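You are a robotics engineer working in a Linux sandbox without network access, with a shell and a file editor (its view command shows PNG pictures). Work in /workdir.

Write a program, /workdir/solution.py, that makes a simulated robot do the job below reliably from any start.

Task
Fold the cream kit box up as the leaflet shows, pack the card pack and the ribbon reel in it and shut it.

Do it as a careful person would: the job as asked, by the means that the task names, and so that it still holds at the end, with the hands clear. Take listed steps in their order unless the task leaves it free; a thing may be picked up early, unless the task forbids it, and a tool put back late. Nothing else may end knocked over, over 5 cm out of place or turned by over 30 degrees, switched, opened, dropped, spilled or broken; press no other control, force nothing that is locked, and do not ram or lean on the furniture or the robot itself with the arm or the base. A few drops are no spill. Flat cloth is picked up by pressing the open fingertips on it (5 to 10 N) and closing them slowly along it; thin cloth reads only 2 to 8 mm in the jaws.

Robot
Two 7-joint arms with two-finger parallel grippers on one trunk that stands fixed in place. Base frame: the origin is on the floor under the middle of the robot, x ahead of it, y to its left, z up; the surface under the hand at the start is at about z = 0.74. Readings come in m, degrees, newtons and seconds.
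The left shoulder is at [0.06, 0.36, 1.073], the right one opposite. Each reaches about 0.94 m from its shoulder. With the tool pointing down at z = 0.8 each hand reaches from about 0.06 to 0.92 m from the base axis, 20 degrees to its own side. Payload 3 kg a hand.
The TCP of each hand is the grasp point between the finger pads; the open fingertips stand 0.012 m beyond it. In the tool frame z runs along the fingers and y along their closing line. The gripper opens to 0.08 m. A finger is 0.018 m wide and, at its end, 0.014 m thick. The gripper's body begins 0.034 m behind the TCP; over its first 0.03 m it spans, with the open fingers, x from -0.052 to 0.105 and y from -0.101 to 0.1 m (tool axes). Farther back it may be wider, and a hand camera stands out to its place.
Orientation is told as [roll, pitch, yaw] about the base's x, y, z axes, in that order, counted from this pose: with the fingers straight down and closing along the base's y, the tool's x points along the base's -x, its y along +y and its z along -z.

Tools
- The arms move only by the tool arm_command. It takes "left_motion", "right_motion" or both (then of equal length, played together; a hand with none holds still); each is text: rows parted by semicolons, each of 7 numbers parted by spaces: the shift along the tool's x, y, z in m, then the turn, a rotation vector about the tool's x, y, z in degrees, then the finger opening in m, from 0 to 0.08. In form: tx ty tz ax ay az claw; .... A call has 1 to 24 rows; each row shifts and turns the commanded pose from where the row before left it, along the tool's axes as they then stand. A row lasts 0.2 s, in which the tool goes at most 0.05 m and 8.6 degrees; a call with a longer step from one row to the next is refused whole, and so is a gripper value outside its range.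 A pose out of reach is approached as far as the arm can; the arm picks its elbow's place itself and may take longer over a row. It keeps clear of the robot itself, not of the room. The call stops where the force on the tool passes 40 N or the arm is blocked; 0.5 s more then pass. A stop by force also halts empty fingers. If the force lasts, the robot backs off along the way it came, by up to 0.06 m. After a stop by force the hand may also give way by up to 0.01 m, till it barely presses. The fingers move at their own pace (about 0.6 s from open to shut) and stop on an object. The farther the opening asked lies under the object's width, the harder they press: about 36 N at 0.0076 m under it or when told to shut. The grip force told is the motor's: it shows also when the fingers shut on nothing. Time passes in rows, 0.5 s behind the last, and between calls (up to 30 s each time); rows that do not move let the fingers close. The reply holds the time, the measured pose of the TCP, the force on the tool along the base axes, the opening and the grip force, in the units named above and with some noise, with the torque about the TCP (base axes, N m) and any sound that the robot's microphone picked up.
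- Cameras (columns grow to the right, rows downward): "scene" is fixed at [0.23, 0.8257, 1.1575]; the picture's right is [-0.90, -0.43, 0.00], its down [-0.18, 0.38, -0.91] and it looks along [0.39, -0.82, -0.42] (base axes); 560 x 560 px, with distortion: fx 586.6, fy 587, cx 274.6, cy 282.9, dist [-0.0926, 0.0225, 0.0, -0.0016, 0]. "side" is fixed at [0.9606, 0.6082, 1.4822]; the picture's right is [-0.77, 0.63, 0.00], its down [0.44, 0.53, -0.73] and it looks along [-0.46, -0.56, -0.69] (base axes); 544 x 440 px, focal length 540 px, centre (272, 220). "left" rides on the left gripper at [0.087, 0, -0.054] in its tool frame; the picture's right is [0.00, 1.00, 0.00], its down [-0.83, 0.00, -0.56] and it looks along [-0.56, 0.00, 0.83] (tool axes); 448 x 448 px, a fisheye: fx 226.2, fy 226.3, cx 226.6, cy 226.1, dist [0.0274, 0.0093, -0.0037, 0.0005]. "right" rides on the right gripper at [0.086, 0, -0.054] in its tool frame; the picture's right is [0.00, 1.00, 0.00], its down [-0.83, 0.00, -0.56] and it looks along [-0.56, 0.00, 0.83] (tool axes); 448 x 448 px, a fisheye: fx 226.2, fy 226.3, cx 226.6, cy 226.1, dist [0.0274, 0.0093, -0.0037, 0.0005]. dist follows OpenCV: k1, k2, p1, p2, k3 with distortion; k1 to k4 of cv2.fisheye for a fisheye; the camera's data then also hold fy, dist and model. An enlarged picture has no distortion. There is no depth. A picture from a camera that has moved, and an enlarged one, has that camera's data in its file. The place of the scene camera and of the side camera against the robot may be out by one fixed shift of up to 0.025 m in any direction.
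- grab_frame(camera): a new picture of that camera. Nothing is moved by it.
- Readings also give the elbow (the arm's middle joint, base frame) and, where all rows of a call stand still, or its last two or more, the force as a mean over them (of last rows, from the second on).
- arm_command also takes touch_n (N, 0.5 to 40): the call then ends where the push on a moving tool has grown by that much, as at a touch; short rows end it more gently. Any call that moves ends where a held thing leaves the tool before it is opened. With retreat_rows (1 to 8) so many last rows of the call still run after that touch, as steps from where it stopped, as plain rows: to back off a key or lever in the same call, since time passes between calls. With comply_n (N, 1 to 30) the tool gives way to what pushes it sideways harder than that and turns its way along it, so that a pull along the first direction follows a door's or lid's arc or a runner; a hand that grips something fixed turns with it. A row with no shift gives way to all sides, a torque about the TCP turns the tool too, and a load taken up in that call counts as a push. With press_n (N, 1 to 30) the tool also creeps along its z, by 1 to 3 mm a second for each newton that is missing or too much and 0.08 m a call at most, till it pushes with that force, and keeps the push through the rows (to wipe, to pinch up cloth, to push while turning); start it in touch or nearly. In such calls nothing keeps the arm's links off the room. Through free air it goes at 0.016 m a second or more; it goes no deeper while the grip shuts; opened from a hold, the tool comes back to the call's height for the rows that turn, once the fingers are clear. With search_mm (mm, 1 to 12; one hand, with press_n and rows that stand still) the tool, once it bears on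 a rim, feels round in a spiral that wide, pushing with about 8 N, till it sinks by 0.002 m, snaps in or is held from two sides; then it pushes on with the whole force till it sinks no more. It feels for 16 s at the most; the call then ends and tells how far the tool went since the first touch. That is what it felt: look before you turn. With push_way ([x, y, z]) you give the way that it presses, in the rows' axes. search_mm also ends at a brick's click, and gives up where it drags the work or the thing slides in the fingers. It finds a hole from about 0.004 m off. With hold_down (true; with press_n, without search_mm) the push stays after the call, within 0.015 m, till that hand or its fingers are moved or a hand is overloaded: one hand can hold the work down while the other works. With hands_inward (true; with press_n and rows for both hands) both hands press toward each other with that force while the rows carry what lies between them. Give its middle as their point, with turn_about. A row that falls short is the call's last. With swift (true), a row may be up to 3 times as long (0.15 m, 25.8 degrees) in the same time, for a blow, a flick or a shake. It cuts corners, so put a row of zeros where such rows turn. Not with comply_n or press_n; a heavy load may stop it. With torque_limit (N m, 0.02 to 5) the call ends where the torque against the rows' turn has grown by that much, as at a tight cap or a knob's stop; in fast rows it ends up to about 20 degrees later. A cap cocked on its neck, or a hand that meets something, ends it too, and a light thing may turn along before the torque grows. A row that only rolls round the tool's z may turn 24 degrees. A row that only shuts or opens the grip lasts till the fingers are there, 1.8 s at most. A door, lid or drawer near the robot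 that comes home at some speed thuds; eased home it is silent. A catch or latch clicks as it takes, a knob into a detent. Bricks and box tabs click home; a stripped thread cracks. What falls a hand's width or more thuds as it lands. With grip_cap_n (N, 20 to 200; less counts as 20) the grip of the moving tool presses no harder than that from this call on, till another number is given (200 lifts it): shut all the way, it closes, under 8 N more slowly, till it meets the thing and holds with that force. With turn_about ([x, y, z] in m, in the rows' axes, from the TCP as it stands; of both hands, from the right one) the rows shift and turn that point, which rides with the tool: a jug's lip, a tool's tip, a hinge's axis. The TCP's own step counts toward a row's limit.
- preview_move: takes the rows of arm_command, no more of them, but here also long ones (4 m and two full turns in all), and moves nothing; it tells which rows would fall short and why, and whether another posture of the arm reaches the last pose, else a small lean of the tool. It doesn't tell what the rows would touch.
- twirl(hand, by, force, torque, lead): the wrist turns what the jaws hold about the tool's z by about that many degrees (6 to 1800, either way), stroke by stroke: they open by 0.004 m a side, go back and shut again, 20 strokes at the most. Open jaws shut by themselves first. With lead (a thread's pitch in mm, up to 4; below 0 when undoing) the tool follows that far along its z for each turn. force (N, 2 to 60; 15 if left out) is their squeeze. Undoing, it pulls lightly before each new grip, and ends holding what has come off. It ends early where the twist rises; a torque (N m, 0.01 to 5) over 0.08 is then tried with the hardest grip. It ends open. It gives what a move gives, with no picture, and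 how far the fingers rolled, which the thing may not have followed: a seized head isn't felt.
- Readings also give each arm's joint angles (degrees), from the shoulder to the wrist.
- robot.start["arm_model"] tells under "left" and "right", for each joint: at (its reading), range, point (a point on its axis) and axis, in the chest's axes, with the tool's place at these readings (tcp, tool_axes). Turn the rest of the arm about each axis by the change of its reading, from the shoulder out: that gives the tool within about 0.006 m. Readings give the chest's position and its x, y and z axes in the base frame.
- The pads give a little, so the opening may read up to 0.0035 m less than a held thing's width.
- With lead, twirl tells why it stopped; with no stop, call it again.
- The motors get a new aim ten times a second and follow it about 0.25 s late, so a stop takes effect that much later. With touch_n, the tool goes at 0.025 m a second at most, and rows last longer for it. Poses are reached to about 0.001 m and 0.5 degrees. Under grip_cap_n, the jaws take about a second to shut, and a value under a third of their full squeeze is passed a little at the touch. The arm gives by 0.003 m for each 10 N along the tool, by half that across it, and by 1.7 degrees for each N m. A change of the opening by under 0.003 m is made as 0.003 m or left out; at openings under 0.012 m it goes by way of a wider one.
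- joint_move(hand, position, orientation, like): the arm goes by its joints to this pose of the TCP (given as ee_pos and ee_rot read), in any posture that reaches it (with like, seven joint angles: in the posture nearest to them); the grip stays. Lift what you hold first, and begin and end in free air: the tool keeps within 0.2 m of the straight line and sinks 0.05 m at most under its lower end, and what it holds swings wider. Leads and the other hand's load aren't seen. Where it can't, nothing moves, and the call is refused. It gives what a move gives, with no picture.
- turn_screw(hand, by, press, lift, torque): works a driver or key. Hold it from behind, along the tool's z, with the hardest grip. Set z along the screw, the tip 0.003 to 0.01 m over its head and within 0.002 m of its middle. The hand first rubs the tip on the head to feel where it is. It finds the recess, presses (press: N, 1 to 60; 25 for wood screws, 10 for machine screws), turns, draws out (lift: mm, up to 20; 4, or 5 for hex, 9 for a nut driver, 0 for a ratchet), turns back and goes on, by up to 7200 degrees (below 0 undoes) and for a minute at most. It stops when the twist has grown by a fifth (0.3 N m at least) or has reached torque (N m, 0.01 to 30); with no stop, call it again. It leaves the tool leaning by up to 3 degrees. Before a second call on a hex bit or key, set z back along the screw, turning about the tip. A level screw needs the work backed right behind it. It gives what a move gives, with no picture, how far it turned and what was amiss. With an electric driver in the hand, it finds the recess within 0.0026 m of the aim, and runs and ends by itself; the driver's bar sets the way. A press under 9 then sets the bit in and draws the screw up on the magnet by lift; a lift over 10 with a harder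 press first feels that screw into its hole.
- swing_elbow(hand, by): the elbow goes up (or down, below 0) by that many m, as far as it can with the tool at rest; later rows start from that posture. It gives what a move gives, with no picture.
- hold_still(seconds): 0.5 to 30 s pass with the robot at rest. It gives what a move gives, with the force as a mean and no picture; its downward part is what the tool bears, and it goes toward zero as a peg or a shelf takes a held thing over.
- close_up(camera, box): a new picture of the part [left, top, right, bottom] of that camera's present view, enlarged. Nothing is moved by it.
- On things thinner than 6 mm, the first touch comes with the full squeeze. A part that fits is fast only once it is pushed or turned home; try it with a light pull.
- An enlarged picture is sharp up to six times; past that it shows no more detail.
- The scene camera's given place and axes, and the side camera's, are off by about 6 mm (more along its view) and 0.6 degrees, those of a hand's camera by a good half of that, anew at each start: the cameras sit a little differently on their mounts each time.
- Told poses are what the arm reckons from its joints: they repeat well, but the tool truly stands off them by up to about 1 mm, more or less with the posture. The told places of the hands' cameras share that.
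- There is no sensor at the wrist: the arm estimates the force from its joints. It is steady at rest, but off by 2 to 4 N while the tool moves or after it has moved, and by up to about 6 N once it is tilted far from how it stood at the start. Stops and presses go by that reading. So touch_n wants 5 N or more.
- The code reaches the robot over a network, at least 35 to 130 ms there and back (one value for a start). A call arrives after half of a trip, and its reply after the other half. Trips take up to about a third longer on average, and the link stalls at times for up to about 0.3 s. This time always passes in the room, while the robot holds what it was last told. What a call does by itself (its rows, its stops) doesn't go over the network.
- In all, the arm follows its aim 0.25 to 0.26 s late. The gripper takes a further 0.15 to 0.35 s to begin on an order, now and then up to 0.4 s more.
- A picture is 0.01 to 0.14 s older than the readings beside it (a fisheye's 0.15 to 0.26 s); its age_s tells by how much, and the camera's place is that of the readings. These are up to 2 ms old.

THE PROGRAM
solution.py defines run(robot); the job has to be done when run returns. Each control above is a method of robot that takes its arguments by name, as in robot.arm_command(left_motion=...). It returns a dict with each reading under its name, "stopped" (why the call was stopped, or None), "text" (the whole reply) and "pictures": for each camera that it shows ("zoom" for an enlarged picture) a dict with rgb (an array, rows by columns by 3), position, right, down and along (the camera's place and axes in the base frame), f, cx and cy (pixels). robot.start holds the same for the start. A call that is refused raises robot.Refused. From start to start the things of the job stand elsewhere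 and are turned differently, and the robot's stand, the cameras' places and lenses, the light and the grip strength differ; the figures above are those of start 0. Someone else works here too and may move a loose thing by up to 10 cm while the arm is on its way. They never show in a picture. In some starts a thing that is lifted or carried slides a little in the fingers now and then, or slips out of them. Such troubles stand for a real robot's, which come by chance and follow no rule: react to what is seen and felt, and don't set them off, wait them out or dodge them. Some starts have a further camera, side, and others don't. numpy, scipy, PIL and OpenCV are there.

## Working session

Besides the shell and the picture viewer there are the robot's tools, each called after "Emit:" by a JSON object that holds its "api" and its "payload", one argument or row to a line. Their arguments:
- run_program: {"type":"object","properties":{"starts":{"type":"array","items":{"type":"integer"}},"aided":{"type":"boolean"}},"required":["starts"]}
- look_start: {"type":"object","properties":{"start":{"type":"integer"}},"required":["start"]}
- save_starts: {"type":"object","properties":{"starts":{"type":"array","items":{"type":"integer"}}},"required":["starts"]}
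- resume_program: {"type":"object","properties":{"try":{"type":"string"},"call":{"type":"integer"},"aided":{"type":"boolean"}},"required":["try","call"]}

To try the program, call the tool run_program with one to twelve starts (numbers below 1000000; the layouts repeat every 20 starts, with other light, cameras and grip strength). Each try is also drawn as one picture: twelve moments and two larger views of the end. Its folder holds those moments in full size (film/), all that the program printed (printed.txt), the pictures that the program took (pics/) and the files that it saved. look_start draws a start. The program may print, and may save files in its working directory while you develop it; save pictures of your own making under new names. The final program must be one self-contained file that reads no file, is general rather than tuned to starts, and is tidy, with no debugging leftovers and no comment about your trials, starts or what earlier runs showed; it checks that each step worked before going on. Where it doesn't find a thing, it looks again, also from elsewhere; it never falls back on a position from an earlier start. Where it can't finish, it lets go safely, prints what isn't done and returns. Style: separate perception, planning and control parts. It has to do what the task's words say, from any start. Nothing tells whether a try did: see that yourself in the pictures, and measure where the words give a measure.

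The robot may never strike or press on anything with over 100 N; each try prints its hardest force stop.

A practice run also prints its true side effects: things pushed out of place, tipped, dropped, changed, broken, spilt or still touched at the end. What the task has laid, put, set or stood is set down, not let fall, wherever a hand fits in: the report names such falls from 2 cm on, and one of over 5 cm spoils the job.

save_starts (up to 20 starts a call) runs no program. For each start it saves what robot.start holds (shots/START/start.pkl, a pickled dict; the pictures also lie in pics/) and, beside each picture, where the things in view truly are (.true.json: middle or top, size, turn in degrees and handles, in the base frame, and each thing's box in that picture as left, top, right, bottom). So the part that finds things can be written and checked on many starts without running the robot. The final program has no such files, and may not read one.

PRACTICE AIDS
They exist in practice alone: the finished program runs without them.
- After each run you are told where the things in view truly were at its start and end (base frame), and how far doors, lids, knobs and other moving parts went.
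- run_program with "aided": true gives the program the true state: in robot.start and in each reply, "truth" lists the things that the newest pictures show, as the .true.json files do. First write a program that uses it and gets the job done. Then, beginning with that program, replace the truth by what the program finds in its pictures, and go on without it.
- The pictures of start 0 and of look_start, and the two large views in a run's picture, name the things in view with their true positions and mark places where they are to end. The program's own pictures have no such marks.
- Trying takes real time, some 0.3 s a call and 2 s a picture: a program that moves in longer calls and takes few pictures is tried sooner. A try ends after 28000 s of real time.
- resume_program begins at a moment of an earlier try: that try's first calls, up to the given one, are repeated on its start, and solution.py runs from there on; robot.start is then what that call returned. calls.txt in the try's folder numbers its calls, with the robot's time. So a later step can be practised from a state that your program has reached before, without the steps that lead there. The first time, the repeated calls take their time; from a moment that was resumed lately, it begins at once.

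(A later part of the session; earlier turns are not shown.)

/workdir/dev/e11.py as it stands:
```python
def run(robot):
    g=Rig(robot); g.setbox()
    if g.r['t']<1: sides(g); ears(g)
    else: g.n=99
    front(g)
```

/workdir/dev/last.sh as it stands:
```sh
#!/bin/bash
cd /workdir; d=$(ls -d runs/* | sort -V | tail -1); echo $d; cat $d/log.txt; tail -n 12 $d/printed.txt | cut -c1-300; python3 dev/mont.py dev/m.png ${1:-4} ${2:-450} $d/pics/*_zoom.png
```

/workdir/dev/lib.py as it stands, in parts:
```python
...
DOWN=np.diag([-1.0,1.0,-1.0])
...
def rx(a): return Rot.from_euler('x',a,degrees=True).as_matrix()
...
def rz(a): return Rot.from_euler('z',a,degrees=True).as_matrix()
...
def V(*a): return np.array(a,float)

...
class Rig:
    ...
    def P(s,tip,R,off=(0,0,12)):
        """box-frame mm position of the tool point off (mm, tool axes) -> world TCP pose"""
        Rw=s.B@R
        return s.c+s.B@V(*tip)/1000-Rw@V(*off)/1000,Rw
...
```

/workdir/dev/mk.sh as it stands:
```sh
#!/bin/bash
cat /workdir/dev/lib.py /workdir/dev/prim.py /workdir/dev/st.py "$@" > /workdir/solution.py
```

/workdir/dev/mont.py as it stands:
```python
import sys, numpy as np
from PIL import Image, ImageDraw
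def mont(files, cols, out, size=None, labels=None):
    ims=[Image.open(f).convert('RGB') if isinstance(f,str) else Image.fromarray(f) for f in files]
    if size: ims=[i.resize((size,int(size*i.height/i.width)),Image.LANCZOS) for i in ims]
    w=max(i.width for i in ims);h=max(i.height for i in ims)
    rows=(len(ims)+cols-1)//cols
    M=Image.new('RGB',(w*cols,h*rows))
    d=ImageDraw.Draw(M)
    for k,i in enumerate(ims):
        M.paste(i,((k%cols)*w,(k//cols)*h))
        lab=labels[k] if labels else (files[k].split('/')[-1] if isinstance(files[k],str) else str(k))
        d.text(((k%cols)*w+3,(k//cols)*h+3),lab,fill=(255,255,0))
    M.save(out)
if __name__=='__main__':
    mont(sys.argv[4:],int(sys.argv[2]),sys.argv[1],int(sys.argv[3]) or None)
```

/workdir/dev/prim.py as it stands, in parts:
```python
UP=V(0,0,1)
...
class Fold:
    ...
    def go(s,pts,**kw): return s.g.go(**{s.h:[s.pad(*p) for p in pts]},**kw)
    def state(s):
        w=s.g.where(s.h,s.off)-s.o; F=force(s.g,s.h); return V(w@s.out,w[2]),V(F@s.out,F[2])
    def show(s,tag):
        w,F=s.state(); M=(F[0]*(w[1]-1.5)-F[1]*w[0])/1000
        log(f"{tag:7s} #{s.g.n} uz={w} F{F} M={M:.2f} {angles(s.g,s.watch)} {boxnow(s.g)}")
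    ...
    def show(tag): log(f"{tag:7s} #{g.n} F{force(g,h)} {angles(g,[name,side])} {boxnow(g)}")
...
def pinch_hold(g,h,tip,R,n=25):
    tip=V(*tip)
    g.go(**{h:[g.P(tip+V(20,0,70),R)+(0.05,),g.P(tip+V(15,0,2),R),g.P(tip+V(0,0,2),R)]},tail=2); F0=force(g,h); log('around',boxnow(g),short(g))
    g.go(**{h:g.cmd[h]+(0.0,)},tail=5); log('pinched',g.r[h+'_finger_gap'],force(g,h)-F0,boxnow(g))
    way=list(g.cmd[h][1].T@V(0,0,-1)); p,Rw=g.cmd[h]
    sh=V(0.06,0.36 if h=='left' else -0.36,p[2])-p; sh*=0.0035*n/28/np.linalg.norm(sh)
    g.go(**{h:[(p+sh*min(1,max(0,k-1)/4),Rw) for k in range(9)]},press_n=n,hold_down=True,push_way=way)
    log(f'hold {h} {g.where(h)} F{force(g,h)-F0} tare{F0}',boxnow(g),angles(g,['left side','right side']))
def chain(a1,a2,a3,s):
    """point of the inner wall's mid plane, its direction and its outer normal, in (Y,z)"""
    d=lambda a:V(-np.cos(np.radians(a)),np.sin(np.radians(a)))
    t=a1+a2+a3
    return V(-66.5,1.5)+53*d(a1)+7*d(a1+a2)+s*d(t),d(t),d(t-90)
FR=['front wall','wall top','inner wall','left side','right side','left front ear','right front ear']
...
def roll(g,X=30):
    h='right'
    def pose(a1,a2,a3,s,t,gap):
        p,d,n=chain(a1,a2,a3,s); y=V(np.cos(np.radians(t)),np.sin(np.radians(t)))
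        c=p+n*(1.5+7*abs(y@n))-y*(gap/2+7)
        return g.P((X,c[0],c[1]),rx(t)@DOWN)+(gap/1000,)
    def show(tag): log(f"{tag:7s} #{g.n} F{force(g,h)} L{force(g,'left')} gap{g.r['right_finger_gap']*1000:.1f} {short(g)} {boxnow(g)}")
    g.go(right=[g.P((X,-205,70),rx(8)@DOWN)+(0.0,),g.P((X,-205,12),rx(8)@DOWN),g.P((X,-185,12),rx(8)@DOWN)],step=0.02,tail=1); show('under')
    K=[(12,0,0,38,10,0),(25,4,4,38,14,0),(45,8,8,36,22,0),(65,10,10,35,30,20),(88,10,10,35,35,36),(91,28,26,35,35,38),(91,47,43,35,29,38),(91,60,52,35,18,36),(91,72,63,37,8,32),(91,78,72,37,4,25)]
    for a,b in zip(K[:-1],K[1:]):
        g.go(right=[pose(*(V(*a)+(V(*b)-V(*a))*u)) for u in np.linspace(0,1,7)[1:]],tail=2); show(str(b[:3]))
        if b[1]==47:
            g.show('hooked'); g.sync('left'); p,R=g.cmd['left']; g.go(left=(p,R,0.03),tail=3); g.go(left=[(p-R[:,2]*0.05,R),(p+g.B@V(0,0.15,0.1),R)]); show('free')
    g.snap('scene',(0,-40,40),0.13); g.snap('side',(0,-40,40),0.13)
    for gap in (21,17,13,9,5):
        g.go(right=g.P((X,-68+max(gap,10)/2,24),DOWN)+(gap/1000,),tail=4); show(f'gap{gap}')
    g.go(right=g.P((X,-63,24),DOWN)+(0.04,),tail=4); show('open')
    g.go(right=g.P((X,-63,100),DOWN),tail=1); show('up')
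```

Emit:
{"api": "resume_program", "payload": {
  "try": "020_start16",
  "call": 99,
  "aided": true
}}

```text
start 16: the program ran to its end; ended at 244 s after 24 calls; force stops 1, the hardest at 40 N; side effects: kitbox right side is still touched; picture: runs/022_start16/film.png
truly, at the start (base frame, m): cream kit box middle [0.537, 0.017, 0.741], turned 4.0 degrees; card pack middle [0.539, -0.259, 0.756], turned -85.0 degrees; cream kit box inside top [0.536, 0.019, 0.743], turned 4.0 degrees; ribbon reel middle [0.669, -0.255, 0.756], turned -88.0 degrees; cream kit box right back ear middle [0.643, 0.117, 0.741], turned to 0.0 degrees (shut 90.0, open 0.0); cream kit box right lid wing middle [0.625, 0.208, 0.741], turned to 0.0 degrees (shut 90.0, open 0.0); cream kit box right side middle [0.649, 0.025, 0.741], turned to -0.0 degrees (shut 90.0, open 0.0); cream kit box back wall middle [0.53, 0.11, 0.741], turned to -0.0 degrees (shut 90.0, open 0.0); cream kit box lid middle [0.524, 0.198, 0.741], turned to -0.0 degrees (shut 90.0, open 0.0); leaflet middle [0.888, -0.013, 0.873], turned -93.0 degrees; cream kit box right front ear middle [0.656, -0.067, 0.741], turned to -0.0 degrees (shut 90.0, open 0.0); cream kit box lid flap middle [0.519, 0.281, 0.741], turned to 0.0 degrees (shut 90.0, open 0.0); goods board middle [0.609, -0.257, 0.744], turned -88.0 degrees; cream kit box left back ear middle [0.417, 0.102, 0.741], turned to 0.0 degrees (shut 90.0, open 0.0); cream kit box front wall middle [0.543, -0.076, 0.741], turned to -0.0 degrees (shut 90.0, open 0.0); cream kit box left lid wing middle [0.423, 0.194, 0.741], turned to 0.0 degrees (shut 90.0, open 0.0)
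truly, at the end (base frame, m): cream kit box middle [0.525, 0.019, 0.741], turned 5.0 degrees; card pack middle [0.539, -0.259, 0.756], turned -85.0 degrees; cream kit box inside top [0.525, 0.021, 0.743], turned 5.0 degrees; ribbon reel middle [0.669, -0.255, 0.756], turned -88.0 degrees; cream kit box right back ear middle [0.631, 0.102, 0.77], turned to 71.1 degrees (shut 90.0, open 0.0); cream kit box right side middle [0.638, 0.029, 0.742], turned to 0.6 degrees (shut 90.0, open 0.0); cream kit box right front ear middle [0.644, -0.043, 0.769], turned to 70.6 degrees (shut 90.0, open 0.0); cream kit box front wall middle [0.534, -0.074, 0.742], turned to 0.3 degrees (shut 90.0, open 0.0); cream kit box wall top middle [0.537, -0.104, 0.742], turned to -0.3 degrees (shut 90.0, open 0.0); cream kit box back wall middle [0.517, 0.112, 0.742], turned to 0.0 degrees (shut 90.0, open 0.0); cream kit box left front ear middle [0.459, -0.06, 0.777], turned to 71.4 degrees (shut 90.0, open 0.0); cream kit box inner wall middle [0.539, -0.133, 0.742], turned to -0.2 degrees (shut 90.0, open 0.0); cream kit box right lid wing middle [0.61, 0.212, 0.742], turned to 0.3 degrees (shut 90.0, open 0.0); cream kit box left side middle [0.428, 0.01, 0.766], turned to 64.5 degrees (shut 90.0, open 0.0); cream kit box left back ear middle [0.448, 0.079, 0.778], turned to 82.5 degrees (shut 90.0, open 0.0); cream kit box lid middle [0.509, 0.199, 0.742], turned to -0.0 degrees (shut 90.0, open 0.0)
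truly, parts that move: cream kit box right back ear turns from 90 (shut) to 0 (open) degrees: 0 at the start, 0 to 83.4 on the way, 71.1 at the end; cream kit box right lid wing turns from 90 (shut) to 0 (open) degrees: 0 at the start, 0 to 0.3 on the way, 0.3 at the end; cream kit box right side turns from 90 (shut) to 0 (open) degrees: -0 at the start, -0 to 63 on the way, 0.6 at the end; cream kit box back wall turns from 90 (shut) to 0 (open) degrees: -0 at the start, -0 to 0.2 on the way, 0 at the end; cream kit box lid turns from 90 (shut) to 0 (open) degrees: -0 at the start, -0.1 to -0 on the way, -0 at the end; cream kit box right front ear turns from 90 (shut) to 0 (open) degrees: -0 at the start, -0 to 71.5 on the way, 70.6 at the end; cream kit box lid flap turns from 90 (shut) to 0 (open) degrees: 0 at the start, 0 to 0 on the way, 0 at the end; cream kit box left back ear turns from 90 (shut) to 0 (open) degrees: 0 at the start, 0 to 82.8 on the way, 82.5 at the end
```

```bash
cd /workdir; dev/last.sh 2 500
```

```text
runs/022_start16
around box[0 0] y5 t0 fw=-0.0 wt=-0.5 iw=0.6 ls=64.5* rs=35.9 lfe=71.9 rfe=71.4
pinched 0.0 [ 0.9 -1.   0.1] box[0 0] y5 t0
hold left [86.8 33.4  6.5] F[-2.3  0.5 25.3] tare[-1.   1.8 -0.7] box[0 0] y5 t0 left side=64.5* right side=1.9
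pinch      #102 t=208 L [86.7 33.7  6.5] e[0. 0. 0.] F[-3.3  2.3 24.6] box[0 0 1] y5 t0
box[0 0] y5 t0 [-4.1  2.1 25.2]
--- lift front wall
down    #106 uz=[117.    0.6] F[-0.5  1.2] M=-0.14 front wall=0.0 wall top=-0.5 inner wall=0.4 box[0 0] y5 t0
in      #108 uz=[114.    0.4] F[6.8 3.8] M=-0.44 front wall=0.0 wall top=-0.5 inner wall=0.4 box[0 0] y5 t0
up 8    #109 uz=[112.7  14.8] F[ 4.6 -0.1] M=0.07 front wall=4.5 wall top=2.9 inner wall=2.5 box[0 0] y5 t0
up 16   #110 uz=[108.8  30.4] F[ 5.8 -0.6] M=0.23 front wall=8.3 wall top=7.3 inner wall=6.6 box[0 0] y5 t0
up 30   #111 uz=[95.7 55.2] F[ 2.6 -0.9] M=0.23 front wall=0.6 wall top=-0.6 inner wall=-0.3 box[0 0] y5 t0
up 45   #112 uz=[75.3 78.7] F[ 1.3 -0.9] M=0.17 front wall=0.6 wall top=-0.6 inner wall=-0.3 box[0 0] y5 t0
rel     #113 uz=[119.3  78.6] F[ 0.4 -1.1] M=0.16 front wall=0.6 wall top=-0.6 inner wall=-0.3 box[0 0] y5 t0
lift       #113 t=227 R [  40.9 -145.9   80.7] e[ 0.9 -0.3 -0.2] F[-0.5 -0.4 -1.1] box[0 0 1] y5 t0
under   #114 F[ 1.1 -0.3  0.2] L[-3.3  2.4 25.4] gap0.0 fw=0.6 wt=-0.6 iw=-0.3 ls=64.5* rs=0.5 lfe=71.8 rfe=71.3 box[0 0] y5 t0
(25, 4, 4) #115 F[-1.  -0.1 -0.7] L[-3.4  2.5 25.6] gap0.0 fw=0.6 wt=-0.6 iw=-0.3 ls=64.5* rs=0.5 lfe=71.8 rfe=71.3 box[1 0] y5 t0
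(45, 8, 8) #116 F[-1.6  0.6 -0.6] L[-3.2  2.4 25.2] gap0.0 fw=0.6 wt=-0.6 iw=-0.3 ls=64.5* rs=0.5 lfe=71.8 rfe=71.3 box[1 0] y5 t0
(65, 10, 10) #117 F[ 0.6 -0.2 -0.6] L[-3.1  2.2 25.1] gap20.0 fw=0.6 wt=-0.6 iw=-0.3 ls=64.5* rs=0.5 lfe=71.8 rfe=71.3 box[1 0] y5 t0
(88, 10, 10) #118 F[ 0.3 -0.3 -0.7] L[-2.9  1.8 25. ] gap35.9 fw=0.6 wt=-0.6 iw=-0.3 ls=64.5 rs=0.5 lfe=71.8 rfe=71.3 box[1 0] y5 t0
(91, 28, 26) #119 F[1.6 0.3 0.1] L[-3.   2.  25.1] gap35.9 fw=0.5 wt=-0.6 iw=-0.3 ls=64.5 rs=0.5 lfe=71.8 rfe=71.3 box[1 0] y5 t0
(91, 47, 43) #120 F[0.2 0.9 0.8] L[-3.   2.1 25.3] gap35.9 fw=0.5 wt=-0.6 iw=-0.3 ls=64.5 rs=0.5 lfe=71.8 rfe=71.3 box[1 0] y5 t0
hooked     #120 t=242 R [ 30.5 -48.6  51.8] e[ 0.6 -0.5  0.8] F[0.2 0.9 0.8] box[1 0 1] y5 t0
ABORT stopped in row 1 (left hand): the force on the tool passed its limit at 40 N (the readings are from after the stop); the commanded pose is now the measured one [12.4, 42.5, 14.9, 111.8, 37.0, 18.4, 83.3] [-2.9, 38.7, 33.2, 120.1, 24.0, 18.2, -4.3]
abort      #121 t=244 L [88.2 35.1  6.7] e[1.  0.8 0.5] F[-0.3  1.5  1.9] R [ 31.  -48.6  51.4] e[ 1.1 -0.6  0.4] F[-1.4  0.9 -0.5] box[-11  -1   1] y5 t0
```

```bash
cd /workdir; python3 - <<'E'
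s=open('dev/prim.py').read()
s=s.replace("""    g.go(**{h:[g.P(tip+V(20,0,70),R)+(0.05,),g.P(tip+V(15,0,2),R),""","""    g.go(**{h:g.P(tip+V(15,0,70),R)+(0.05,)},tail=3)
    g.go(**{h:[g.P(tip+V(15,0,2),R),""")
s+='''
def lift_chain(g,X=40):
    f=Fold(g,'right','front wall',(X,-66.5),(0,-1),0,114,watch=['wall top','inner wall'])
    def edge(*a):
        p,d,n=chain(*a,54); p=p+1.5*n; return V(-66.5-p[0],p[1])
    f.go([(121,110),(121,15)],tail=1)
    f.go([(117,0)],step=0.01,tail=2); f.show('down')
    f.go([(110,-1)],step=0.003,tail=2); f.show('in')
    d=V(-4,-1)
    for k0,k1 in ((0,8),(8,15),(15,21)):
        f.go([edge(0.25*k,k,k)+d for k in np.linspace(k0,k1,6)[1:]],tail=2); f.show(f'k{k1}')
    w,F=f.state(); f.go([(121,w[1])],step=0.01,tail=1); f.show('rel')
    f.go([(121,12),(117,0.5)],step=0.01,tail=1); f.show('down')
    f.go([(110.5,0.5)],step=0.003,tail=2); f.show('in')
    e0=edge(0,4,4); d=V(-3,0.5-e0[1])
    K=[V(0,4,4),V(6,12,12),V(16,20,20),V(28,27,27)]
    for a,b in zip(K[:-1],K[1:]):
        f.go([edge(*(a+(b-a)*u))+d for u in np.linspace(0,1,6)[1:]],tail=2); f.show(str(b))
    w,F=f.state(); f.go([(125,w[1])],step=0.01,tail=1); f.show('rel')
'''
open('dev/prim.py','w').write(s)
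s=open('dev/st.py').read()
import re
s=re.sub(r"    f=Fold\(g,'right','front wall'.*\n","    lift_chain(g); g.show('lift')\n",s)
open('dev/st.py','w').write(s)
s=open('dev/prim.py').read()
s=s.replace("g.go(left=(p,R,0.03),tail=3); g.go(left=[","g.go(left=(p+V(0,0,0.006),R,0.03),tail=3); g.go(left=[")
open('dev/prim.py','w').write(s)
E
dev/mk.sh dev/e11.py;  python3 dev/dry.py 16 | tail -3
```

```text
lift         t=213 hands(5, 'cam', 'bar') arms(21, 'w6', 'bar') lim(45, 'r', 4) err0
hooked       t=228 hands(14, 'cam', 'bar') arms(45, 'w6', 'bar') lim(46, 'r', 4) err0
roll         t=247 hands(15, 'cam', 'bar') arms(48, 'w6', 'bar') lim(32, 'l', 7) err0
```

Emit:
{"api": "resume_program", "payload": {
  "try": "020_start16",
  "call": 99,
  "aided": true
}}

```text
start 16: the program ran to its end; ended at 274 s after 42 calls; force stops 0; side effects: none; picture: runs/023_start16/film.png
truly, at the start (base frame, m): cream kit box middle [0.537, 0.017, 0.741], turned 4.0 degrees; card pack middle [0.539, -0.259, 0.756], turned -85.0 degrees; cream kit box inside top [0.536, 0.019, 0.743], turned 4.0 degrees; ribbon reel middle [0.669, -0.255, 0.756], turned -88.0 degrees; cream kit box right back ear middle [0.643, 0.117, 0.741], turned to 0.0 degrees (shut 90.0, open 0.0); cream kit box right lid wing middle [0.625, 0.208, 0.741], turned to 0.0 degrees (shut 90.0, open 0.0); cream kit box right side middle [0.649, 0.025, 0.741], turned to -0.0 degrees (shut 90.0, open 0.0); cream kit box back wall middle [0.53, 0.11, 0.741], turned to -0.0 degrees (shut 90.0, open 0.0); cream kit box lid middle [0.524, 0.198, 0.741], turned to -0.0 degrees (shut 90.0, open 0.0); leaflet middle [0.888, -0.013, 0.873], turned -93.0 degrees; cream kit box right front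 ear middle [0.656, -0.067, 0.741], turned to -0.0 degrees (shut 90.0, open 0.0); cream kit box lid flap middle [0.519, 0.281, 0.741], turned to 0.0 degrees (shut 90.0, open 0.0); goods board middle [0.609, -0.257, 0.744], turned -88.0 degrees; cream kit box left back ear middle [0.417, 0.102, 0.741], turned to 0.0 degrees (shut 90.0, open 0.0); cream kit box front wall middle [0.543, -0.076, 0.741], turned to -0.0 degrees (shut 90.0, open 0.0); cream kit box left lid wing middle [0.423, 0.194, 0.741], turned to 0.0 degrees (shut 90.0, open 0.0)
truly, at the end (base frame, m): cream kit box middle [0.539, 0.022, 0.742], turned 4.0 degrees; card pack middle [0.539, -0.259, 0.756], turned -85.0 degrees; cream kit box inside top [0.539, 0.023, 0.743], turned 4.0 degrees; ribbon reel middle [0.669, -0.255, 0.756], turned -88.0 degrees; cream kit box right front ear middle [0.614, -0.05, 0.774], turned to 60.7 degrees (shut 90.0, open 0.0); cream kit box front wall middle [0.547, -0.071, 0.742], turned to 0.8 degrees (shut 90.0, open 0.0); cream kit box right side middle [0.633, 0.029, 0.767], turned to 73.9 degrees (shut 90.0, open 0.0); cream kit box left front ear middle [0.472, -0.056, 0.777], turned to 71.7 degrees (shut 90.0, open 0.0); cream kit box wall top middle [0.549, -0.101, 0.742], turned to 0.1 degrees (shut 90.0, open 0.0); cream kit box right lid wing middle [0.626, 0.213, 0.742], turned to 0.3 degrees (shut 90.0, open 0.0); cream kit box inner wall middle [0.551, -0.131, 0.743], turned to -0.1 degrees (shut 90.0, open 0.0); cream kit box lid middle [0.525, 0.202, 0.742], turned to -0.0 degrees (shut 90.0, open 0.0); cream kit box right back ear middle [0.6, 0.093, 0.775], turned to 83.3 degrees (shut 90.0, open 0.0); cream kit box left side middle [0.442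, 0.014, 0.766], turned to 64.5 degrees (shut 90.0, open 0.0); cream kit box lid flap middle [0.519, 0.285, 0.742], turned to 0.2 degrees (shut 90.0, open 0.0); cream kit box left back ear middle [0.463, 0.083, 0.778], turned to 82.6 degrees (shut 90.0, open 0.0)
truly, parts that move: cream kit box right back ear turns from 90 (shut) to 0 (open) degrees: 0 at the start, 0 to 83.4 on the way, 83.3 at the end; cream kit box right lid wing turns from 90 (shut) to 0 (open) degrees: 0 at the start, 0 to 0.3 on the way, 0.3 at the end; cream kit box right side turns from 90 (shut) to 0 (open) degrees: -0 at the start, -0 to 92 on the way, 73.9 at the end; cream kit box back wall turns from 90 (shut) to 0 (open) degrees: -0 at the start, -1.1 to 0.3 on the way, -0 at the end; cream kit box lid turns from 90 (shut) to 0 (open) degrees: -0 at the start, -0.1 to 0.1 on the way, -0 at the end; cream kit box right front ear turns from 90 (shut) to 0 (open) degrees: -0 at the start, -0 to 78.2 on the way, 60.7 at the end; cream kit box lid flap turns from 90 (shut) to 0 (open) degrees: 0 at the start, 0 to 0.2 on the way, 0.2 at the end; cream kit box left back ear turns from 90 (shut) to 0 (open) degrees: 0 at the start, 0 to 82.8 on the way, 82.6 at the end
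```

```bash
cd /workdir; dev/last.sh 2 500
```

```text
runs/023_start16
around box[0 0] y5 t0 fw=-0.0 wt=-0.5 iw=0.5 ls=64.5* rs=63.5 lfe=71.9 rfe=71.5
pinched 0.0026 [1.6 0.1 0.4] box[0 0] y5 t0
hold left [86.4 31.3 34.4] F[-0.4 -4.3 26.1] tare[-1.3  1.5 -0.8] box[0 0] y5 t0 left side=64.5* right side=90.1
pinch      #103 t=209 L [86.1 32.3 34.4] e[0. 0. 0.] F[-1.6 -2.8 25.3] box[0 0 1] y5 t0
box[0 0] y5 t0 [-1.7 -1.1 24.2]
down    #107 uz=[117.4   0.6] F[1.6 1.9] M=-0.22 front wall=-0.0 wall top=-0.5 inner wall=0.4 box[0 0] y5 t0
in      #108 uz=[113.4   0.6] F[9.6 4. ] M=-0.46 front wall=-0.0 wall top=-0.5 inner wall=0.4 box[0 0] y5 t0
k8      #109 uz=[111.1  18.8] F[9.3 0.3] M=0.13 front wall=4.2 wall top=5.2 inner wall=4.8 box[1 1] y5 t0
k15     #110 uz=[105.   35.3] F[8.8 1. ] M=0.19 front wall=6.3 wall top=11.8 inner wall=11.3 box[1 1] y4 t0
k21     #111 uz=[92.9 47.5] F[ 1.3 -1.9] M=0.24 front wall=0.5 wall top=-0.6 inner wall=-0.6 box[1 1] y4 t0
rel     #112 uz=[121.   47.5] F[ 0.  -0.2] M=0.02 front wall=0.5 wall top=-0.6 inner wall=-0.6 box[1 1] y4 t0
down    #113 uz=[116.9   0.8] F[0.6 0.6] M=-0.07 front wall=0.5 wall top=-0.6 inner wall=-0.6 box[1 1] y5 t0
in      #114 uz=[112.6   0.7] F[ 6.4 -1.1] M=0.12 front wall=0.5 wall top=-0.5 inner wall=-0.6 box[1 1] y4 t0
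[ 6. 12. 12.] #115 uz=[107.8  27.9] F[ 9.2 -0.5] M=0.30 front wall=5.6 wall top=8.2 inner wall=7.8 box[1 2] y4 t0
[16. 20. 20.] #116 uz=[84.8 56.8] F[ 0.8 -0.4] M=0.08 front wall=0.5 wall top=-0.5 inner wall=-0.6 box[1 2] y4 t0
[28. 27. 27.] #117 uz=[57.  78.2] F[ 2.6 -0.7] M=0.24 front wall=0.5 wall top=-0.5 inner wall=-0.6 box[1 2] y5 t0
rel     #118 uz=[124.8  78.8] F[ 1.4 -1.3] M=0.27 front wall=0.5 wall top=-0.5 inner wall=-0.6 box[1 1] y5 t0
lift       #118 t=236 R [  40.7 -151.3   80.9] e[0.7 0.2 0.5] F[ 0.1 -1.4 -1.3] box[1 1 1] y5 t0
under   #119 F[-0.6  0.4  0.4] L[-1.5  1.9 24.9] gap0.0 fw=0.5 wt=-0.5 iw=-0.6 ls=64.5* rs=90.1 lfe=71.8 rfe=71.7 box[0 0] y5 t0
(25, 4, 4) #120 F[-1.1  1.   0. ] L[-1.5  1.3 24.7] gap0.0 fw=0.5 wt=-0.5 iw=-0.6 ls=64.5* rs=90.2 lfe=71.8 rfe=71.7 box[0 0] y5 t0
(45, 8, 8) #121 F[ 0.1 -0.7 -0.1] L[-1.5  1.4 23.9] gap0.0 fw=0.5 wt=-0.5 iw=-0.6 ls=64.5* rs=90.2 lfe=71.8 rfe=71.7 box[0 0] y5 t0
(65, 10, 10) #122 F[ 2.2  0.5 -1.3] L[-1.3  1.7 24.4] gap20.0 fw=0.5 wt=-0.5 iw=-0.6 ls=64.5* rs=90.2 lfe=71.8 rfe=71.7 box[0 0] y5 t0
(88, 10, 10) #123 F[-0.4 -1.6  1.3] L[-1.2  1.6 24.5] gap35.9 fw=0.5 wt=-0.5 iw=-0.6 ls=64.5 rs=90.2 lfe=71.8 rfe=71.7 box[0 0] y5 t0
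(91, 28, 26) #124 F[1.8 2.  0.3] L[-1.2  1.6 24.4] gap35.9 fw=0.5 wt=-0.5 iw=-0.6 ls=64.5 rs=90.2 lfe=71.8 rfe=71.7 box[0 0] y5 t0
(91, 47, 43) #125 F[-4.2 -2.7 15.7] L[-5.   2.  23.7] gap37.7 fw=0.4 wt=-0.3 iw=-0.4 ls=64.5 rs=91.9 lfe=71.8 rfe=74.1 box[0 0] y5 t0
hooked     #125 t=252 R [ 29.8 -48.6  57.7] e[-0.3 -0.5  6.8] F[-4.2 -2.7 15.7] box[0 0 1] y5 t0
free    #127 F[-3.4 -3.  14.2] L[-0.6  1.8 -0.3] gap37.7 fw=0.2 wt=0.1 iw=-0.1 ls=64.5 rs=92.0 lfe=71.8 rfe=74.0 box[1 0] y5 t0
(91, 60, 52) #128 F[-6.2  0.5 18. ] L[-0.2  1.4 -1.1] gap37.7 fw=1.9 wt=0.1 iw=-0.1 ls=64.5 rs=91.6 lfe=71.8 rfe=73.9 box[1 0] y5 t2
(91, 72, 63) #129 F[0.3 0.3 0.3] L[-1.   1.4  0.9] gap31.7 fw=0.9 wt=0.1 iw=-0.1 ls=64.5 rs=74.0 lfe=71.7 rfe=67.1 box[2 0] y5 t0
(91, 78, 72) #130 F[-0.2 -0.8 -1.7] L[-1.5 -0.3 -1.3] gap24.7 fw=0.9 wt=0.1 iw=-0.1 ls=64.5 rs=74.0 lfe=71.7 rfe=67.1 box[2 0] y5 t0
gap21   #133 F[-0.9  0.3  0.4] L[-1.5  0.8 -1.3] gap20.8 fw=0.9 wt=0.1 iw=-0.1 ls=64.5 rs=74.0 lfe=71.7 rfe=67.1 box[2 0] y5 t0
gap17   #134 F[-0.8  1.  -0.3] L[-1.5  0.8 -1.3] gap16.6 fw=0.9 wt=0.1 iw=-0.1 ls=64.5 rs=74.0 lfe=71.7 rfe=67.1 box[2 0] y5 t0
gap13   #135 F[-1.6 -0.2 -0.1] L[-1.4  0.7 -1.3] gap12.7 fw=0.9 wt=0.1 iw=-0.1 ls=64.5 rs=74.0 lfe=71.7 rfe=67.1 box[2 0] y5 t0
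gap9    #136 F[-1.   0.3 -1.7] L[-1.5  0.7 -1.3] gap9.4 fw=0.9 wt=0.1 iw=-0.1 ls=64.5 rs=74.0 lfe=71.7 rfe=67.1 box[2 0] y5 t0
gap5    #137 F[-1.   0.3 -1.8] L[-1.5  0.8 -1.4] gap4.7 fw=0.9 wt=0.1 iw=-0.1 ls=64.5 rs=74.0 lfe=71.7 rfe=67.1 box[2 0] y5 t0
open    #138 F[-1.   0.3 -1.7] L[-1.5  0.7 -1.3] gap39.8 fw=0.8 wt=0.1 iw=-0.1 ls=64.5 rs=73.9 lfe=71.7 rfe=60.7 box[2 0] y4 t0
up      #139 F[ 0.7 -0.8  0.3] L[-1.5  1.4 -0.1] gap39.8 fw=0.8 wt=0.1 iw=-0.1 ls=64.5 rs=73.9 lfe=71.7 rfe=60.7 box[2 0] y4 t0
roll       #139 t=274 R [ 30.5 -62.4 100.2] e[0.5 0.6 0.2] F[ 0.7 -0.8  0.3] box[2 0 2] y4 t0
```

```bash
cd /workdir; python3 - <<'E'
s=open('dev/prim.py').read()
i=s.index("    d=V(-4,-1)\n    for k0")
s=s[:i]+'''    def pt(k,pre):
        t=np.radians(2*k); return edge(0,k,k)+V(0,0.6)-pre*V(np.cos(t),0.9*np.sin(t))+V(0,-1.6)
    for k0,k1 in ((0,8),(8,15),(15,21),(21,27),(27,33)):
        f.go([pt(k,4.5) for k in np.linspace(k0,k1,6)[1:]],tail=2); f.show(f'k{k1}')
    f.go([pt(k,p) for k,p in zip(np.linspace(33,12,8),np.linspace(4.5,-1,8))],tail=1); f.show('back')
    w,F=f.state(); f.go([(125,w[1]+3)],step=0.01,tail=1); f.show('rel')
    if g.T['inner wall']['now']+g.T['wall top']['now']<10 and hasattr(g.robot,'twirl'): raise SystemExit
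'''
s=s.replace("K=[(12,0,0,38,10,0),(25,4,4,38,14,0),(45,8,8,36,22,0),(65,10,10,35,30,20),(88,10,10,35,35,36),","K=[(0,11,11,38,10,0),(20,15,15,38,14,0),(42,17,17,36,22,0),(65,19,19,35,30,20),(88,20,20,35,35,36),").replace("(91,28,26,35,35,38)","(91,33,31,35,35,38)")
s=s.replace("g.P((X,-205,12),rx(8)@DOWN),g.P((X,-185,12),rx(8)@DOWN)]","g.P((X,-205,6),rx(8)@DOWN),g.P((X,-190,6),rx(8)@DOWN)]")
open('dev/prim.py','w').write(s)
E
dev/mk.sh dev/e11.py;  python3 dev/dry.py 16 | tail -3
```

```text
ear          t=157 hands(37, 'bar', 'block') arms(51, 'bar', 'l7') lim(35, 'l', 4) err0
ear          t=176 hands(36, 'bar', 'block') arms(55, 'bar', 'l7') lim(19, 'l', 4) err0
pinch        t=187 hands(67, 'stalk', 'block') arms(91, 'cam', 'l7') lim(25, 'l', 7) err0Traceback (most recent call last):
  File "/workdir/dev/dry.py", line 54, in <module>
    G['run'](F)
    ~~~~~~~~^^^
  File "<string>", line 272, in run
  File "<string>", line 264, in front
  File "<string>", line 237, in lift_chain
KeyError: 'inner wall'
```

Emit:
{"api": "resume_program", "payload": {
  "try": "020_start16",
  "call": 99,
  "aided": true
}}

```text
start 16: the program ran to its end; ended at 231 s after 16 calls; force stops 0; side effects: kitbox right side is still touched; kitbox right front ear is still touched; picture: runs/024_start16/film.png
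truly, at the start (base frame, m): cream kit box middle [0.537, 0.017, 0.741], turned 4.0 degrees; card pack middle [0.539, -0.259, 0.756], turned -85.0 degrees; cream kit box inside top [0.536, 0.019, 0.743], turned 4.0 degrees; ribbon reel middle [0.669, -0.255, 0.756], turned -88.0 degrees; cream kit box right back ear middle [0.643, 0.117, 0.741], turned to 0.0 degrees (shut 90.0, open 0.0); cream kit box right lid wing middle [0.625, 0.208, 0.741], turned to 0.0 degrees (shut 90.0, open 0.0); cream kit box right side middle [0.649, 0.025, 0.741], turned to -0.0 degrees (shut 90.0, open 0.0); cream kit box back wall middle [0.53, 0.11, 0.741], turned to -0.0 degrees (shut 90.0, open 0.0); cream kit box lid middle [0.524, 0.198, 0.741], turned to -0.0 degrees (shut 90.0, open 0.0); leaflet middle [0.888, -0.013, 0.873], turned -93.0 degrees; cream kit box right front ear middle [0.656, -0.067, 0.741], turned to -0.0 degrees (shut 90.0, open 0.0); cream kit box lid flap middle [0.519, 0.281, 0.741], turned to 0.0 degrees (shut 90.0, open 0.0); goods board middle [0.609, -0.257, 0.744], turned -88.0 degrees; cream kit box left back ear middle [0.417, 0.102, 0.741], turned to 0.0 degrees (shut 90.0, open 0.0); cream kit box front wall middle [0.543, -0.076, 0.741], turned to -0.0 degrees (shut 90.0, open 0.0); cream kit box left lid wing middle [0.423, 0.194, 0.741], turned to 0.0 degrees (shut 90.0, open 0.0)
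truly, at the end (base frame, m): cream kit box middle [0.537, 0.023, 0.741], turned 4.0 degrees; card pack middle [0.539, -0.259, 0.756], turned -85.0 degrees; cream kit box inside top [0.537, 0.024, 0.743], turned 4.0 degrees; ribbon reel middle [0.669, -0.255, 0.756], turned -88.0 degrees; cream kit box right side middle [0.623, 0.03, 0.768], turned to 90.0 degrees (shut 90.0, open 0.0); cream kit box right back ear middle [0.589, 0.094, 0.768], turned to 83.4 degrees (shut 90.0, open 0.0); cream kit box inner wall middle [0.549, -0.129, 0.743], turned to -1.0 degrees (shut 90.0, open 0.0); cream kit box wall top middle [0.547, -0.1, 0.742], turned to 2.4 degrees (shut 90.0, open 0.0); cream kit box right front ear middle [0.611, -0.057, 0.768], turned to 39.5 degrees (shut 90.0, open 0.0); cream kit box front wall middle [0.544, -0.07, 0.742], turned to 0.2 degrees (shut 90.0, open 0.0); cream kit box back wall middle [0.53, 0.116, 0.742], turned to 0.3 degrees (shut 90.0, open 0.0); goods board middle [0.609, -0.257, 0.744], turned -88.0 degrees; cream kit box left front ear middle [0.47, -0.055, 0.778], turned to 71.8 degrees (shut 90.0, open 0.0); cream kit box right lid wing middle [0.624, 0.214, 0.742], turned to 0.3 degrees (shut 90.0, open 0.0); cream kit box left back ear middle [0.46, 0.084, 0.778], turned to 82.8 degrees (shut 90.0, open 0.0); cream kit box lid middle [0.523, 0.203, 0.742], turned to -0.0 degrees (shut 90.0, open 0.0)
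truly, parts that move: cream kit box right back ear turns from 90 (shut) to 0 (open) degrees: 0 at the start, 0 to 83.4 on the way, 83.4 at the end; cream kit box right lid wing turns from 90 (shut) to 0 (open) degrees: 0 at the start, 0 to 0.3 on the way, 0.3 at the end; cream kit box right side turns from 90 (shut) to 0 (open) degrees: -0 at the start, -0 to 90.1 on the way, 90 at the end; cream kit box back wall turns from 90 (shut) to 0 (open) degrees: -0 at the start, -0.1 to 0.3 on the way, 0.3 at the end; cream kit box lid turns from 90 (shut) to 0 (open) degrees: -0 at the start, -0 to -0 on the way, -0 at the end; cream kit box right front ear turns from 90 (shut) to 0 (open) degrees: -0 at the start, -0 to 91.5 on the way, 39.5 at the end; cream kit box lid flap turns from 90 (shut) to 0 (open) degrees: 0 at the start, 0 to 0 on the way, 0 at the end; cream kit box left back ear turns from 90 (shut) to 0 (open) degrees: 0 at the start, 0 to 82.8 on the way, 82.8 at the end
```

```bash
cd /workdir; dev/last.sh 2 500 | tail -n +7
```

```text
down    #107 uz=[117.4   0.6] F[1.6 1.9] M=-0.22 front wall=-0.0 wall top=-0.5 inner wall=0.4 box[0 0] y5 t0
in      #108 uz=[113.4   0.6] F[9.6 4. ] M=-0.46 front wall=-0.0 wall top=-0.5 inner wall=0.4 box[0 0] y5 t0
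k8      #109 uz=[111.8  13.9] F[ 9.4 -1.6] M=0.30 front wall=3.2 wall top=3.6 inner wall=3.3 box[1 1] y4 t0
k15     #110 uz=[108.1  26. ] F[9.3 0.6] M=0.16 front wall=4.0 wall top=9.1 inner wall=8.7 box[1 1] y4 t0
k21     #111 uz=[102.4  36.5] F[10.2  1.1] M=0.24 front wall=3.6 wall top=15.5 inner wall=14.9 box[1 2] y4 t0
k27     #112 uz=[89.6 43.7] F[ 1.1 -2.5] M=0.27 front wall=0.2 wall top=2.4 inner wall=-1.1 box[1 2] y4 t0
k33     #113 uz=[80.  49.6] F[ 2.  -1.5] M=0.22 front wall=0.2 wall top=2.4 inner wall=-1.0 box[1 2] y4 t0
back    #114 uz=[111.3  23.3] F[ 0.7 -0.9] M=0.11 front wall=0.2 wall top=2.4 inner wall=-1.0 box[1 2] y4 t0
rel     #115 uz=[124.5  27.2] F[-0.4 -1.8] M=0.21 front wall=0.2 wall top=2.4 inner wall=-1.0 box[1 2] y4 t0Traceback (most recent call last):
  File "/workdir/dev/mont.py", line 16, in <module>
    mont(sys.argv[4:],int(sys.argv[2]),sys.argv[1],int(sys.argv[3]) or None)
    ~~~~^^^^^^^^^^^^^^^^^^^^^^^^^^^^^^^^^^^^^^^^^^^^^^^^^^^^^^^^^^^^^^^^^^^^
  File "/workdir/dev/mont.py", line 4, in mont
    ims=[Image.open(f).convert('RGB') if isinstance(f,str) else Image.fromarray(f) for f in files]
         ~~~~~~~~~~^^^
    fp = builtins.open(filename, "rb")
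FileNotFoundError: [Errno 2] No such file or directory: 'runs/024_start16/pics/*_zoom.png'
```

```bash
cd /workdir; sed -i "s/for k0,k1 in ((0,8),(8,15),(15,21),(21,27),(27,33)):/for k0,k1 in ((0,10),(10,20),(20,21),(21,22),(22,23),(23,24),(24,25),(25,26),(26,27),(27,30)):/; s/if g.T\['inner wall'\]\['now'\]+g.T\['wall top'\]\['now'\]<10 and hasattr(g.robot,'twirl')/if hasattr(g.robot,'twirl') and g.T['inner wall']['now']+g.T['wall top']['now']<10/" dev/prim.py; dev/mk.sh dev/e11.py; sed -i 's#python3 dev/mont.py#ls $d/pics/*_zoom.png >/dev/null 2>\&1 \&\& python3 dev/mont.py#' dev/last.sh
```

```text
(no output)
```

Emit:
{"api": "resume_program", "payload": {
  "try": "020_start16",
  "call": 99,
  "aided": true
}}

```text
start 16: the program ran to its end; ended at 241 s after 21 calls; force stops 0; side effects: kitbox right side is still touched; kitbox right front ear is still touched; picture: runs/025_start16/film.png
truly, at the start (base frame, m): cream kit box middle [0.537, 0.017, 0.741], turned 4.0 degrees; card pack middle [0.539, -0.259, 0.756], turned -85.0 degrees; cream kit box inside top [0.536, 0.019, 0.743], turned 4.0 degrees; ribbon reel middle [0.669, -0.255, 0.756], turned -88.0 degrees; cream kit box right back ear middle [0.643, 0.117, 0.741], turned to 0.0 degrees (shut 90.0, open 0.0); cream kit box right lid wing middle [0.625, 0.208, 0.741], turned to 0.0 degrees (shut 90.0, open 0.0); cream kit box right side middle [0.649, 0.025, 0.741], turned to -0.0 degrees (shut 90.0, open 0.0); cream kit box back wall middle [0.53, 0.11, 0.741], turned to -0.0 degrees (shut 90.0, open 0.0); cream kit box lid middle [0.524, 0.198, 0.741], turned to -0.0 degrees (shut 90.0, open 0.0); leaflet middle [0.888, -0.013, 0.873], turned -93.0 degrees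; cream kit box right front ear middle [0.656, -0.067, 0.741], turned to -0.0 degrees (shut 90.0, open 0.0); cream kit box lid flap middle [0.519, 0.281, 0.741], turned to 0.0 degrees (shut 90.0, open 0.0); goods board middle [0.609, -0.257, 0.744], turned -88.0 degrees; cream kit box left back ear middle [0.417, 0.102, 0.741], turned to 0.0 degrees (shut 90.0, open 0.0); cream kit box front wall middle [0.543, -0.076, 0.741], turned to -0.0 degrees (shut 90.0, open 0.0); cream kit box left lid wing middle [0.423, 0.194, 0.741], turned to 0.0 degrees (shut 90.0, open 0.0)
truly, at the end (base frame, m): cream kit box middle [0.537, 0.023, 0.741], turned 5.0 degrees; card pack middle [0.539, -0.259, 0.756], turned -85.0 degrees; cream kit box inside top [0.537, 0.024, 0.743], turned 5.0 degrees; ribbon reel middle [0.669, -0.255, 0.756], turned -88.0 degrees; cream kit box right side middle [0.623, 0.03, 0.768], turned to 90.0 degrees (shut 90.0, open 0.0); cream kit box right back ear middle [0.589, 0.094, 0.768], turned to 83.4 degrees (shut 90.0, open 0.0); cream kit box inner wall middle [0.549, -0.129, 0.745], turned to -1.6 degrees (shut 90.0, open 0.0); cream kit box wall top middle [0.547, -0.1, 0.742], turned to 5.3 degrees (shut 90.0, open 0.0); cream kit box right front ear middle [0.612, -0.057, 0.768], turned to 39.7 degrees (shut 90.0, open 0.0); cream kit box front wall middle [0.545, -0.07, 0.742], turned to 0.4 degrees (shut 90.0, open 0.0); cream kit box back wall middle [0.53, 0.116, 0.741], turned to 0.2 degrees (shut 90.0, open 0.0); goods board middle [0.609, -0.257, 0.744], turned -88.0 degrees; cream kit box left front ear middle [0.47, -0.055, 0.778], turned to 71.8 degrees (shut 90.0, open 0.0); cream kit box right lid wing middle [0.624, 0.215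, 0.742], turned to 0.3 degrees (shut 90.0, open 0.0); cream kit box left back ear middle [0.461, 0.084, 0.778], turned to 82.8 degrees (shut 90.0, open 0.0); cream kit box lid middle [0.523, 0.203, 0.742], turned to -0.1 degrees (shut 90.0, open 0.0)
truly, parts that move: cream kit box right back ear turns from 90 (shut) to 0 (open) degrees: 0 at the start, 0 to 83.4 on the way, 83.4 at the end; cream kit box right lid wing turns from 90 (shut) to 0 (open) degrees: 0 at the start, 0 to 0.3 on the way, 0.3 at the end; cream kit box right side turns from 90 (shut) to 0 (open) degrees: -0 at the start, -0 to 90.1 on the way, 90 at the end; cream kit box back wall turns from 90 (shut) to 0 (open) degrees: -0 at the start, -0.1 to 0.3 on the way, 0.2 at the end; cream kit box lid turns from 90 (shut) to 0 (open) degrees: -0 at the start, -0.1 to -0 on the way, -0.1 at the end; cream kit box right front ear turns from 90 (shut) to 0 (open) degrees: -0 at the start, -0 to 98.2 on the way, 39.7 at the end; cream kit box lid flap turns from 90 (shut) to 0 (open) degrees: 0 at the start, 0 to 0 on the way, 0 at the end; cream kit box left back ear turns from 90 (shut) to 0 (open) degrees: 0 at the start, 0 to 82.8 on the way, 82.8 at the end
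```

```bash
cd /workdir; dev/last.sh 2 500 | tail -n +7
```

```text
down    #107 uz=[117.4   0.6] F[1.6 1.9] M=-0.22 front wall=-0.0 wall top=-0.5 inner wall=0.4 box[0 0] y5 t0
in      #108 uz=[113.4   0.6] F[9.6 4. ] M=-0.46 front wall=-0.0 wall top=-0.5 inner wall=0.4 box[0 0] y5 t0
k10     #109 uz=[111.   17.6] F[ 9.3 -1. ] M=0.26 front wall=3.4 wall top=5.4 inner wall=5.0 box[1 1] y4 t0
k20     #110 uz=[103.2  35. ] F[10.8  0. ] M=0.36 front wall=3.1 wall top=15.1 inner wall=14.8 box[1 2] y4 t0
k21     #111 uz=[102.1  36.3] F[11.1  0.3] M=0.35 front wall=3.0 wall top=16.8 inner wall=14.8 box[1 2] y4 t0
k22     #112 uz=[100.6  37.9] F[10.7  0.5] M=0.34 front wall=2.6 wall top=19.1 inner wall=14.8 box[1 2] y4 t0
k23     #113 uz=[98.9 39.1] F[10.1  1.8] M=0.20 front wall=1.4 wall top=23.2 inner wall=14.8 box[1 2] y4 t0
k24     #114 uz=[93.8 40.6] F[ 0.4 -1.1] M=0.12 front wall=0.4 wall top=5.3 inner wall=-1.6 box[1 2] y4 t0
k25     #115 uz=[92.3 41.2] F[-0.2 -1.7] M=0.15 front wall=0.4 wall top=5.3 inner wall=-1.6 box[1 2] y4 t0
k26     #116 uz=[89.9 42.4] F[0.9 1.1] M=-0.06 front wall=0.4 wall top=5.3 inner wall=-1.6 box[1 2] y4 t0
k27     #117 uz=[88.7 43.4] F[ 1.1 -0.3] M=0.07 front wall=0.4 wall top=5.3 inner wall=-1.6 box[1 2] y4 t0
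k30     #118 uz=[84.8 46.7] F[ 2.7 -1. ] M=0.21 front wall=0.4 wall top=5.3 inner wall=-1.6 box[1 2] y4 t0
back    #119 uz=[110.3  23.3] F[-0.7 -1.5] M=0.15 front wall=0.4 wall top=5.3 inner wall=-1.6 box[1 2] y5 t0
rel     #120 uz=[124.6  27.1] F[-0.7  0.3] M=-0.06 front wall=0.4 wall top=5.3 inner wall=-1.6 box[1 2] y5 t0
```

```bash
cd /workdir; python3 - <<'E'
s=open('dev/prim.py').read()
i=s.index("def lift_chain")
s=s[:i]+'''def lift_chain(g,X=46,yaw=0,tilt=-2,pre=5):
    f=Fold(g,'right','front wall',(X,-66.5),(0,-1),0,114,watch=['wall top','inner wall'])
    f.R=rx(tilt)@rz(yaw)@DOWN; f.off=(0,14,12) if yaw==0 else (-9,0,12)
    f.pad=lambda u,z:g.P(f.o+f.out*u+UP*z,f.R,f.off)+(0.0,)
    def edge(*a):
        p,d,n=chain(*a,54); p=p+1.5*n; return V(-66.5-p[0],p[1])
    f.go([(121,110)],tail=3); f.go([(121,15)],tail=1)
    f.go([(117,-1)],step=0.01,tail=2); f.show('down')
    f.go([(114-pre,-1.5)],step=0.003,tail=2); f.show('in')
    d=V(-pre,-1.5)
    K=[V(0,0,0),V(3,3,3),V(7,7,7),V(14,12,12),V(22,14,14),V(35,14,14)]
    for a,b in zip(K[:-1],K[1:]):
        f.go([edge(*(a+(b-a)*u))+d for u in np.linspace(0,1,6)[1:]],tail=2); f.show(str(b))
    w,F=f.state(); f.go([(125,w[1]-8)],step=0.01,tail=1); f.show('rel')
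    return not hasattr(g.robot,'twirl') or sum(g.T[n]['now'] for n in FR[:3])>10
'''
open('dev/prim.py','w').write(s)
s=open('dev/st.py').read()
s=s.replace("    lift_chain(g); g.show('lift')\n","    if not lift_chain(g) and not lift_chain(g,yaw=90): return\n    g.show('lift')\n")
open('dev/st.py','w').write(s)
E
dev/mk.sh dev/e11.py;  python3 dev/dry.py 16 | tail -3
```

```text
lift         t=208 hands(9, 'cam', 'bar') arms(68, 'w6', 'bar') lim(45, 'r', 4) err0
hooked       t=222 hands(14, 'cam', 'bar') arms(45, 'w6', 'bar') lim(46, 'r', 4) err0
roll         t=242 hands(15, 'cam', 'bar') arms(48, 'w6', 'bar') lim(32, 'l', 7) err0
```

Emit:
{"api": "resume_program", "payload": {
  "try": "020_start16",
  "call": 99,
  "aided": true
}}

```text
start 16: the program ran to its end; ended at 250 s after 26 calls; force stops 0; side effects: kitbox right side is still touched; picture: runs/026_start16/film.png
truly, at the start (base frame, m): cream kit box middle [0.537, 0.017, 0.741], turned 4.0 degrees; card pack middle [0.539, -0.259, 0.756], turned -85.0 degrees; cream kit box inside top [0.536, 0.019, 0.743], turned 4.0 degrees; ribbon reel middle [0.669, -0.255, 0.756], turned -88.0 degrees; cream kit box right back ear middle [0.643, 0.117, 0.741], turned to 0.0 degrees (shut 90.0, open 0.0); cream kit box right lid wing middle [0.625, 0.208, 0.741], turned to 0.0 degrees (shut 90.0, open 0.0); cream kit box right side middle [0.649, 0.025, 0.741], turned to -0.0 degrees (shut 90.0, open 0.0); cream kit box back wall middle [0.53, 0.11, 0.741], turned to -0.0 degrees (shut 90.0, open 0.0); cream kit box lid middle [0.524, 0.198, 0.741], turned to -0.0 degrees (shut 90.0, open 0.0); leaflet middle [0.888, -0.013, 0.873], turned -93.0 degrees; cream kit box right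 front ear middle [0.656, -0.067, 0.741], turned to -0.0 degrees (shut 90.0, open 0.0); cream kit box lid flap middle [0.519, 0.281, 0.741], turned to 0.0 degrees (shut 90.0, open 0.0); goods board middle [0.609, -0.257, 0.744], turned -88.0 degrees; cream kit box left back ear middle [0.417, 0.102, 0.741], turned to 0.0 degrees (shut 90.0, open 0.0); cream kit box front wall middle [0.543, -0.076, 0.741], turned to -0.0 degrees (shut 90.0, open 0.0); cream kit box left lid wing middle [0.423, 0.194, 0.741], turned to 0.0 degrees (shut 90.0, open 0.0)
truly, at the end (base frame, m): cream kit box middle [0.537, 0.023, 0.741], turned 5.0 degrees; card pack middle [0.539, -0.259, 0.756], turned -85.0 degrees; cream kit box inside top [0.537, 0.024, 0.743], turned 5.0 degrees; ribbon reel middle [0.669, -0.255, 0.756], turned -88.0 degrees; cream kit box right side middle [0.623, 0.029, 0.768], turned to 90.0 degrees (shut 90.0, open 0.0); cream kit box right back ear middle [0.589, 0.094, 0.768], turned to 83.4 degrees (shut 90.0, open 0.0); cream kit box inner wall middle [0.549, -0.13, 0.743], turned to -1.1 degrees (shut 90.0, open 0.0); cream kit box back wall middle [0.529, 0.116, 0.742], turned to 0.2 degrees (shut 90.0, open 0.0); cream kit box right front ear middle [0.601, -0.045, 0.768], turned to 71.7 degrees (shut 90.0, open 0.0); goods board middle [0.609, -0.257, 0.744], turned -88.0 degrees; cream kit box wall top middle [0.547, -0.1, 0.742], turned to 2.9 degrees (shut 90.0, open 0.0); cream kit box front wall middle [0.544, -0.07, 0.742], turned to -0.0 degrees (shut 90.0, open 0.0); cream kit box right lid wing middle [0.624, 0.214, 0.742], turned to 0.3 degrees (shut 90.0, open 0.0); cream kit box left back ear middle [0.46, 0.084, 0.778], turned to 82.8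 degrees (shut 90.0, open 0.0); cream kit box lid middle [0.522, 0.203, 0.742], turned to -0.1 degrees (shut 90.0, open 0.0); cream kit box left front ear middle [0.47, -0.055, 0.778], turned to 71.8 degrees (shut 90.0, open 0.0)
truly, parts that move: cream kit box right back ear turns from 90 (shut) to 0 (open) degrees: 0 at the start, 0 to 83.4 on the way, 83.4 at the end; cream kit box right lid wing turns from 90 (shut) to 0 (open) degrees: 0 at the start, 0 to 0.3 on the way, 0.3 at the end; cream kit box right side turns from 90 (shut) to 0 (open) degrees: -0 at the start, -0 to 90.1 on the way, 90 at the end; cream kit box back wall turns from 90 (shut) to 0 (open) degrees: -0 at the start, -0.1 to 0.3 on the way, 0.2 at the end; cream kit box lid turns from 90 (shut) to 0 (open) degrees: -0 at the start, -0.1 to -0 on the way, -0.1 at the end; cream kit box right front ear turns from 90 (shut) to 0 (open) degrees: -0 at the start, -0 to 71.9 on the way, 71.7 at the end; cream kit box lid flap turns from 90 (shut) to 0 (open) degrees: 0 at the start, 0 to 0 on the way, 0 at the end; cream kit box left back ear turns from 90 (shut) to 0 (open) degrees: 0 at the start, 0 to 82.8 on the way, 82.8 at the end
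```

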